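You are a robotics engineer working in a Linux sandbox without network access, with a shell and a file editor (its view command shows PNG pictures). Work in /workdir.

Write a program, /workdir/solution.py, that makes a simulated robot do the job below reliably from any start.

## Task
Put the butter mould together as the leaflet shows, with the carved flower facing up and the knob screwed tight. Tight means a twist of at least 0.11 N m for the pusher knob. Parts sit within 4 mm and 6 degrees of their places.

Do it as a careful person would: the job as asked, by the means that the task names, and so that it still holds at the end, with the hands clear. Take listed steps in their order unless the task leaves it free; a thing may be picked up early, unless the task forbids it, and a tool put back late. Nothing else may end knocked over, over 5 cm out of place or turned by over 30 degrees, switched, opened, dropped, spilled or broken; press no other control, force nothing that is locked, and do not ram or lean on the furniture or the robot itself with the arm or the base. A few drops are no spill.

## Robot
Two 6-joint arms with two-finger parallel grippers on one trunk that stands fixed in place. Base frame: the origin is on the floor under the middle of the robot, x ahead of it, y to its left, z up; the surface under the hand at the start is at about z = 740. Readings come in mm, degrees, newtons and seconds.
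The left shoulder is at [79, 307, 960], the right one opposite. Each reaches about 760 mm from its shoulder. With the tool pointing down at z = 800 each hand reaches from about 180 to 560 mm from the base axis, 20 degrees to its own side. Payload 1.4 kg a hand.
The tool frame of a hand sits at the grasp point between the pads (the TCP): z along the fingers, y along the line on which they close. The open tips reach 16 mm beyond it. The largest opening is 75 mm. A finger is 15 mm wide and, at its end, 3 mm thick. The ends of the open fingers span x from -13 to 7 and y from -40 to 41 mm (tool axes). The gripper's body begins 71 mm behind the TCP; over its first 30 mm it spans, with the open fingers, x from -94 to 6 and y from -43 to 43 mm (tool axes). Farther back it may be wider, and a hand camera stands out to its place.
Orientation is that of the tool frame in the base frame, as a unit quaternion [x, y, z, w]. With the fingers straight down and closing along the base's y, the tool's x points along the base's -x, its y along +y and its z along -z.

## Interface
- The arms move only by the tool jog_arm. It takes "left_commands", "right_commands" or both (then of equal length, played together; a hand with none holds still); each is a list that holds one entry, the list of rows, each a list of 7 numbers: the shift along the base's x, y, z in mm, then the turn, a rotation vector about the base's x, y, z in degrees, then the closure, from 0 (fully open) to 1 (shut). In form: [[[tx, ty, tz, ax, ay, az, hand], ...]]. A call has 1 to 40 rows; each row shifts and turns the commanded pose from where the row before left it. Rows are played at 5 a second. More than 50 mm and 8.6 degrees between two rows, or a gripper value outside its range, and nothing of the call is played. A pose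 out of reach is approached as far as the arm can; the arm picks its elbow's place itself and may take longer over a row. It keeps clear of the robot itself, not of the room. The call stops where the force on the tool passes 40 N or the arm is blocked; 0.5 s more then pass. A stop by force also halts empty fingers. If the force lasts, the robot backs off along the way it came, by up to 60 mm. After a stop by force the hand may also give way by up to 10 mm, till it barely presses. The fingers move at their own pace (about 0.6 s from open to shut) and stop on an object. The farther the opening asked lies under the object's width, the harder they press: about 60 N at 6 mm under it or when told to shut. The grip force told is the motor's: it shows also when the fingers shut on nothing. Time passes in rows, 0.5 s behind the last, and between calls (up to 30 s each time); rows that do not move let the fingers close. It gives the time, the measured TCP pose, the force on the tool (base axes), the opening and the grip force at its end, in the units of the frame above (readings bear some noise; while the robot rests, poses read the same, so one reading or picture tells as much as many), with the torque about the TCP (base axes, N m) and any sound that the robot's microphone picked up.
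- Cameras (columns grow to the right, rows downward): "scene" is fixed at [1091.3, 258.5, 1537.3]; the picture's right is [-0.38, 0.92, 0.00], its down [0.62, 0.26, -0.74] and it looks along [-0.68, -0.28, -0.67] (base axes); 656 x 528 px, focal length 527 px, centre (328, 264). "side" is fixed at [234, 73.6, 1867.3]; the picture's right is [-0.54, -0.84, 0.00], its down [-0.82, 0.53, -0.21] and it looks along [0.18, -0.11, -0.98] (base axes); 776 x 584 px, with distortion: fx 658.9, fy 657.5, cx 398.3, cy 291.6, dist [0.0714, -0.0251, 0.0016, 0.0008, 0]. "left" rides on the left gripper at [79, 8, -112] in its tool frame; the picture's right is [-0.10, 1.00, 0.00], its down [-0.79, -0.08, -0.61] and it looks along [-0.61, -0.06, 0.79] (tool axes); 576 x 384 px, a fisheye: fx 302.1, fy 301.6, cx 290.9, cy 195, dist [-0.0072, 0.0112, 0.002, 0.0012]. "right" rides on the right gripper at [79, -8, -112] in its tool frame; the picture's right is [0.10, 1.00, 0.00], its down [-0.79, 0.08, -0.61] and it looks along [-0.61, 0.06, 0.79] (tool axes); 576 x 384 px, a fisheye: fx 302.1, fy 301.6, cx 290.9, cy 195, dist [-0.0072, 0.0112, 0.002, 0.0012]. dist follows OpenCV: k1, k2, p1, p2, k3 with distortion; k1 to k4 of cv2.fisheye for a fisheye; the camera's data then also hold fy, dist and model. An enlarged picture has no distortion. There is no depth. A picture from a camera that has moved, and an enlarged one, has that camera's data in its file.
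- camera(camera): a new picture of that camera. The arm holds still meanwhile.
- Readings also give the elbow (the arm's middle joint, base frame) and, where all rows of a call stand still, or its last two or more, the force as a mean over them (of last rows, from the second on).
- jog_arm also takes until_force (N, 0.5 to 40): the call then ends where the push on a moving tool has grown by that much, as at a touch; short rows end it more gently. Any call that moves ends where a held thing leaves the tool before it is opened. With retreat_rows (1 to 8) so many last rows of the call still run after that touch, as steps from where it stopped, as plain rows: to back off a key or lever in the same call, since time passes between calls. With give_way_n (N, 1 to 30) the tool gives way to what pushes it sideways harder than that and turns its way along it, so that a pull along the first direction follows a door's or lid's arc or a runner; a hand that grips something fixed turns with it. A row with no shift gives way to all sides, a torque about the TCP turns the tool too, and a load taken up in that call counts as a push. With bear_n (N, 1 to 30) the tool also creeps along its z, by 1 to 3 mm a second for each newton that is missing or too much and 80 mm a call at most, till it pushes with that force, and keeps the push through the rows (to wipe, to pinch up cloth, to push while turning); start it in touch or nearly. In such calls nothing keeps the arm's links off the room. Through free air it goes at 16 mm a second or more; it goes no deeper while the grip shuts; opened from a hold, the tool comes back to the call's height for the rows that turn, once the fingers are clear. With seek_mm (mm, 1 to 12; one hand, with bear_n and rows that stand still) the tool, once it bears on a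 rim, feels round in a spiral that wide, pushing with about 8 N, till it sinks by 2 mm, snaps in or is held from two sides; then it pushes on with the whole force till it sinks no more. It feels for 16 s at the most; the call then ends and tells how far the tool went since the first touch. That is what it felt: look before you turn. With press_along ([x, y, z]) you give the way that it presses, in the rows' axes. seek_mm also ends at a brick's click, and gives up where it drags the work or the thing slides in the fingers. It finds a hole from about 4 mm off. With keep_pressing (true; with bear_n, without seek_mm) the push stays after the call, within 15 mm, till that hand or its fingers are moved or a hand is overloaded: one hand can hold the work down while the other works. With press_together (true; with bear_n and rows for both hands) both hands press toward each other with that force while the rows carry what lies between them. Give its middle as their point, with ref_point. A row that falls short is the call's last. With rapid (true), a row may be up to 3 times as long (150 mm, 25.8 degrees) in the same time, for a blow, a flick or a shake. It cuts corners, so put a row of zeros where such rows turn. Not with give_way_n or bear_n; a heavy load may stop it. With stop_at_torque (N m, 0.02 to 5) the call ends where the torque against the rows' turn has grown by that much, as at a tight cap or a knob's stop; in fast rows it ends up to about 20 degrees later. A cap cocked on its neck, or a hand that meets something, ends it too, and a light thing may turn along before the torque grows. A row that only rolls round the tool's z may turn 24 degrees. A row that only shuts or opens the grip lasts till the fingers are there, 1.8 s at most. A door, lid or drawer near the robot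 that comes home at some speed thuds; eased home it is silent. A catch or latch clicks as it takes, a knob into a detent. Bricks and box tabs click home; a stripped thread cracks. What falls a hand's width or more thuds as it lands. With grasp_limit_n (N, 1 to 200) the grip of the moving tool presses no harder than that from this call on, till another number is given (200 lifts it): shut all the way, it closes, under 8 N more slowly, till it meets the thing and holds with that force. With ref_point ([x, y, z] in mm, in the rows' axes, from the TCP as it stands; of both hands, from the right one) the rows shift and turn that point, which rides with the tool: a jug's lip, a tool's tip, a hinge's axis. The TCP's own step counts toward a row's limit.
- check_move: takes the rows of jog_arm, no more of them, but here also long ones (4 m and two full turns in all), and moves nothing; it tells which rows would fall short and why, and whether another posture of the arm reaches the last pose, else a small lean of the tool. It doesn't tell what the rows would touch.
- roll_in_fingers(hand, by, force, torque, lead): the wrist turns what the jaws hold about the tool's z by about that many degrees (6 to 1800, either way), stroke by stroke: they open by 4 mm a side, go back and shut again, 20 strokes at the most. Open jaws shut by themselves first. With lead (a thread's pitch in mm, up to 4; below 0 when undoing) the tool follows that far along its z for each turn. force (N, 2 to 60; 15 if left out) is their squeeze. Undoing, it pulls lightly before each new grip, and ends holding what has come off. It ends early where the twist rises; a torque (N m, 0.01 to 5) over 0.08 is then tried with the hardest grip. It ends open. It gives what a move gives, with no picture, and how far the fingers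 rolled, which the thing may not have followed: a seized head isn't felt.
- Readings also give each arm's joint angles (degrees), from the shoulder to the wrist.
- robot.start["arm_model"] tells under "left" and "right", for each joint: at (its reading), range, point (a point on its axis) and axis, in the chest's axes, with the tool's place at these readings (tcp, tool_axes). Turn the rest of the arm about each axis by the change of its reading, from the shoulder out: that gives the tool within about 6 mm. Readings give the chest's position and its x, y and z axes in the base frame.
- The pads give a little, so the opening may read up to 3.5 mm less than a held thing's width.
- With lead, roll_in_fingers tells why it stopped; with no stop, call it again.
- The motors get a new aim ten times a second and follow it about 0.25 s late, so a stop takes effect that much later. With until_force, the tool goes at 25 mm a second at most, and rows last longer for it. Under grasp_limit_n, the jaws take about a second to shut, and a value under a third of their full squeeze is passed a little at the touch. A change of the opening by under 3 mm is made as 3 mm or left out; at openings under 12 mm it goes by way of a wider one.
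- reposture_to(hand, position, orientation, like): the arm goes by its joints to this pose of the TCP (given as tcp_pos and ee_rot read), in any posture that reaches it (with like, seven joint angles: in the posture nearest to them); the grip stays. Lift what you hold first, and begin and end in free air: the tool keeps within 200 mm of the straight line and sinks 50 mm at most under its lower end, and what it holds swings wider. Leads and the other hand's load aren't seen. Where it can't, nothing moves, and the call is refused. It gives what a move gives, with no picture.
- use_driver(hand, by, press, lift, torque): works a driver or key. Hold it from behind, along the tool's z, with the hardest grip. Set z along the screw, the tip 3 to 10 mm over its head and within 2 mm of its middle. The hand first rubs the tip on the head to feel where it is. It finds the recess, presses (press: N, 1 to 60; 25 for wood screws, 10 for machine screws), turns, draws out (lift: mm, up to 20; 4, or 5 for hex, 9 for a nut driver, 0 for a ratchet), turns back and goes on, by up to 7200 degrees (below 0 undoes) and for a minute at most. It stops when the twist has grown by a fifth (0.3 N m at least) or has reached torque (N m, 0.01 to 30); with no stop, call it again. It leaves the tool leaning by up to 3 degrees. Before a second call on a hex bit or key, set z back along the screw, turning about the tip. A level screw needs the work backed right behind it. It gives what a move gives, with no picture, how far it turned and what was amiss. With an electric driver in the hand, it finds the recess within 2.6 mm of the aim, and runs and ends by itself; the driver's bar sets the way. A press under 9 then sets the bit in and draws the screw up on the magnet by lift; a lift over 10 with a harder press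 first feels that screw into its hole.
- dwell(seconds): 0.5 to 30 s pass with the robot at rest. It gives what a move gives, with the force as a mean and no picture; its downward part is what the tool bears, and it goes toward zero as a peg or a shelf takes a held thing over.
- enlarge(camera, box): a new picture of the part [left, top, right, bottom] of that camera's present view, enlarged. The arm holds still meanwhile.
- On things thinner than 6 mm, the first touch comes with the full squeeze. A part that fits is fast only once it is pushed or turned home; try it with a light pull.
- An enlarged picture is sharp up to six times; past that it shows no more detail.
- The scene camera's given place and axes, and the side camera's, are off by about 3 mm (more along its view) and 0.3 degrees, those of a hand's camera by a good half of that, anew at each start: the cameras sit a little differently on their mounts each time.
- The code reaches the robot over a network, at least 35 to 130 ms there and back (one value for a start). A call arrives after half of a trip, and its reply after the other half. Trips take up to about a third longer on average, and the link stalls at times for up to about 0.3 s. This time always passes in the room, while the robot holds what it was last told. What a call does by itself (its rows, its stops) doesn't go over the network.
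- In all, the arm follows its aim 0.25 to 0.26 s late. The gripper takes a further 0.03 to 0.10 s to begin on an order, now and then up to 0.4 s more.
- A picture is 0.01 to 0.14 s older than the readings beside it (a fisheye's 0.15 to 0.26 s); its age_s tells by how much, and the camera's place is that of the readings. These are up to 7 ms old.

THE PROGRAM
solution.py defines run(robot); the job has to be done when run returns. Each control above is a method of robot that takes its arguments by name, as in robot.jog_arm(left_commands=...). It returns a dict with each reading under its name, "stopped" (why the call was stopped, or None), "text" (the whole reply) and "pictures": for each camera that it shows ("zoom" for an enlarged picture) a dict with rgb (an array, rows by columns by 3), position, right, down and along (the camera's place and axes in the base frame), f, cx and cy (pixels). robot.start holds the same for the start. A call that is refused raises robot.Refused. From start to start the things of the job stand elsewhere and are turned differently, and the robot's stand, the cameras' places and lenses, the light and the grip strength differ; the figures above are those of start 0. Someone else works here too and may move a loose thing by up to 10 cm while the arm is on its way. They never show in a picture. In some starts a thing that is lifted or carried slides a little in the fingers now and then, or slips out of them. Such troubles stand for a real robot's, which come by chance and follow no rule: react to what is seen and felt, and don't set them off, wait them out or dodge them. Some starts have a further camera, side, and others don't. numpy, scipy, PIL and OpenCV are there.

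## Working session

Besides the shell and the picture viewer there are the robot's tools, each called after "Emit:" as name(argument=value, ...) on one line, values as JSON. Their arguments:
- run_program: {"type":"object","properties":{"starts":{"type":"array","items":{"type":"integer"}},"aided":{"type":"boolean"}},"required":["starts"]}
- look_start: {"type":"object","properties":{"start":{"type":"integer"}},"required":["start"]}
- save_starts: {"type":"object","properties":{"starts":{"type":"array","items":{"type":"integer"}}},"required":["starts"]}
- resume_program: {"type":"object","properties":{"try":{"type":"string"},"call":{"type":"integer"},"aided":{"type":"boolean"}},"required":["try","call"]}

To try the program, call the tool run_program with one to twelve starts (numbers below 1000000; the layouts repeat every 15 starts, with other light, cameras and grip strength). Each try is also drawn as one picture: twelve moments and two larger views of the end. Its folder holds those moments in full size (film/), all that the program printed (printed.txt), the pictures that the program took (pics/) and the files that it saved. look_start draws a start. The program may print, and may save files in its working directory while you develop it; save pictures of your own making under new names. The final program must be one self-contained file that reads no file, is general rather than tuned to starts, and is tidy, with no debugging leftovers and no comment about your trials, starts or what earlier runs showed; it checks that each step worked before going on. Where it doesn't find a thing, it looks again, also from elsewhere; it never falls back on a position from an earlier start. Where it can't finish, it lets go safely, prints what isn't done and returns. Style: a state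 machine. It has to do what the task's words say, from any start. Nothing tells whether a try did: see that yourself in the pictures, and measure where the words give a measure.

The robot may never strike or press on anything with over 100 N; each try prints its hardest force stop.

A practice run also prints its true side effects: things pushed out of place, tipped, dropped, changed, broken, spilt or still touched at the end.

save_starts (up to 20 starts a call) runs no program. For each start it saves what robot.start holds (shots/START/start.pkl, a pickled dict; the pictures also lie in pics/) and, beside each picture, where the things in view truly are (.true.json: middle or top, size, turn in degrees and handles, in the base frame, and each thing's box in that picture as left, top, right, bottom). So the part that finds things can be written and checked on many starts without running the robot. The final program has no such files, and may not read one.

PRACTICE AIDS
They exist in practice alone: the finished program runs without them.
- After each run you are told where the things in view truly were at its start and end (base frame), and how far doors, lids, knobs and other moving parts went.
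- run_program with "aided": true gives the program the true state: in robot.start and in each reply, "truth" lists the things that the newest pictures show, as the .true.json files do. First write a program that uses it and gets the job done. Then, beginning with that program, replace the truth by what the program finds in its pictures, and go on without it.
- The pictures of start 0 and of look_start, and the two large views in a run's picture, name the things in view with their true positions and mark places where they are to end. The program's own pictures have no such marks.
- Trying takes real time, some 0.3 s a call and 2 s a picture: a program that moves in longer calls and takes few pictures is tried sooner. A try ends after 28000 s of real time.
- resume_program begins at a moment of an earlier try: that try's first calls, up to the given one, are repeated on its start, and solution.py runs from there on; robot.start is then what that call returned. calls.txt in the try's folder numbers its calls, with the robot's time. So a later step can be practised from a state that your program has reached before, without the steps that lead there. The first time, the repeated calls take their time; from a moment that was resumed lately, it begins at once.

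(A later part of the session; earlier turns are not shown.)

View /workdir/tmp/m.png

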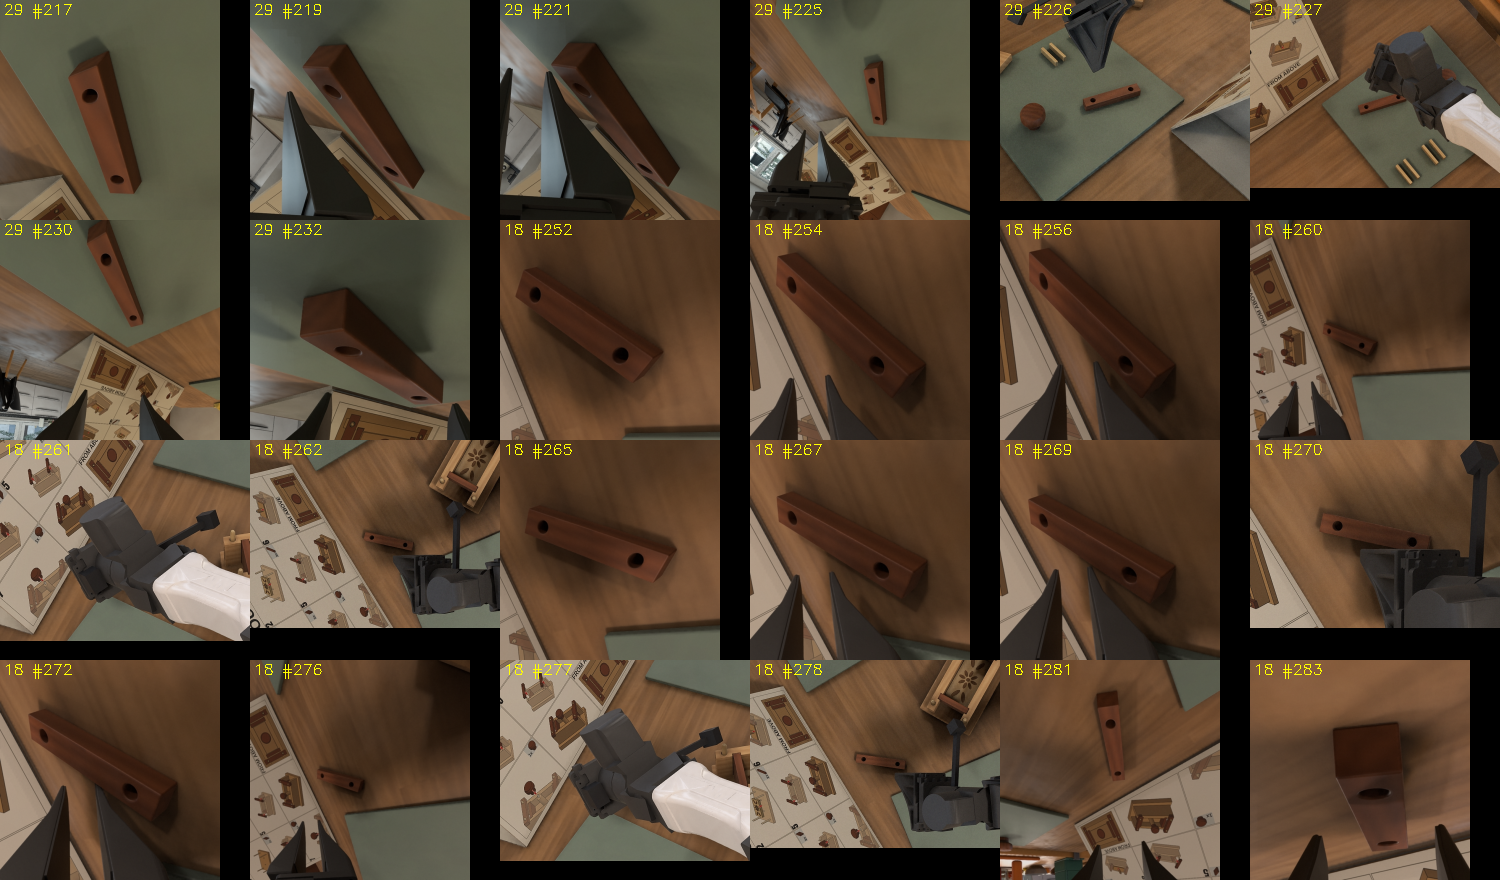

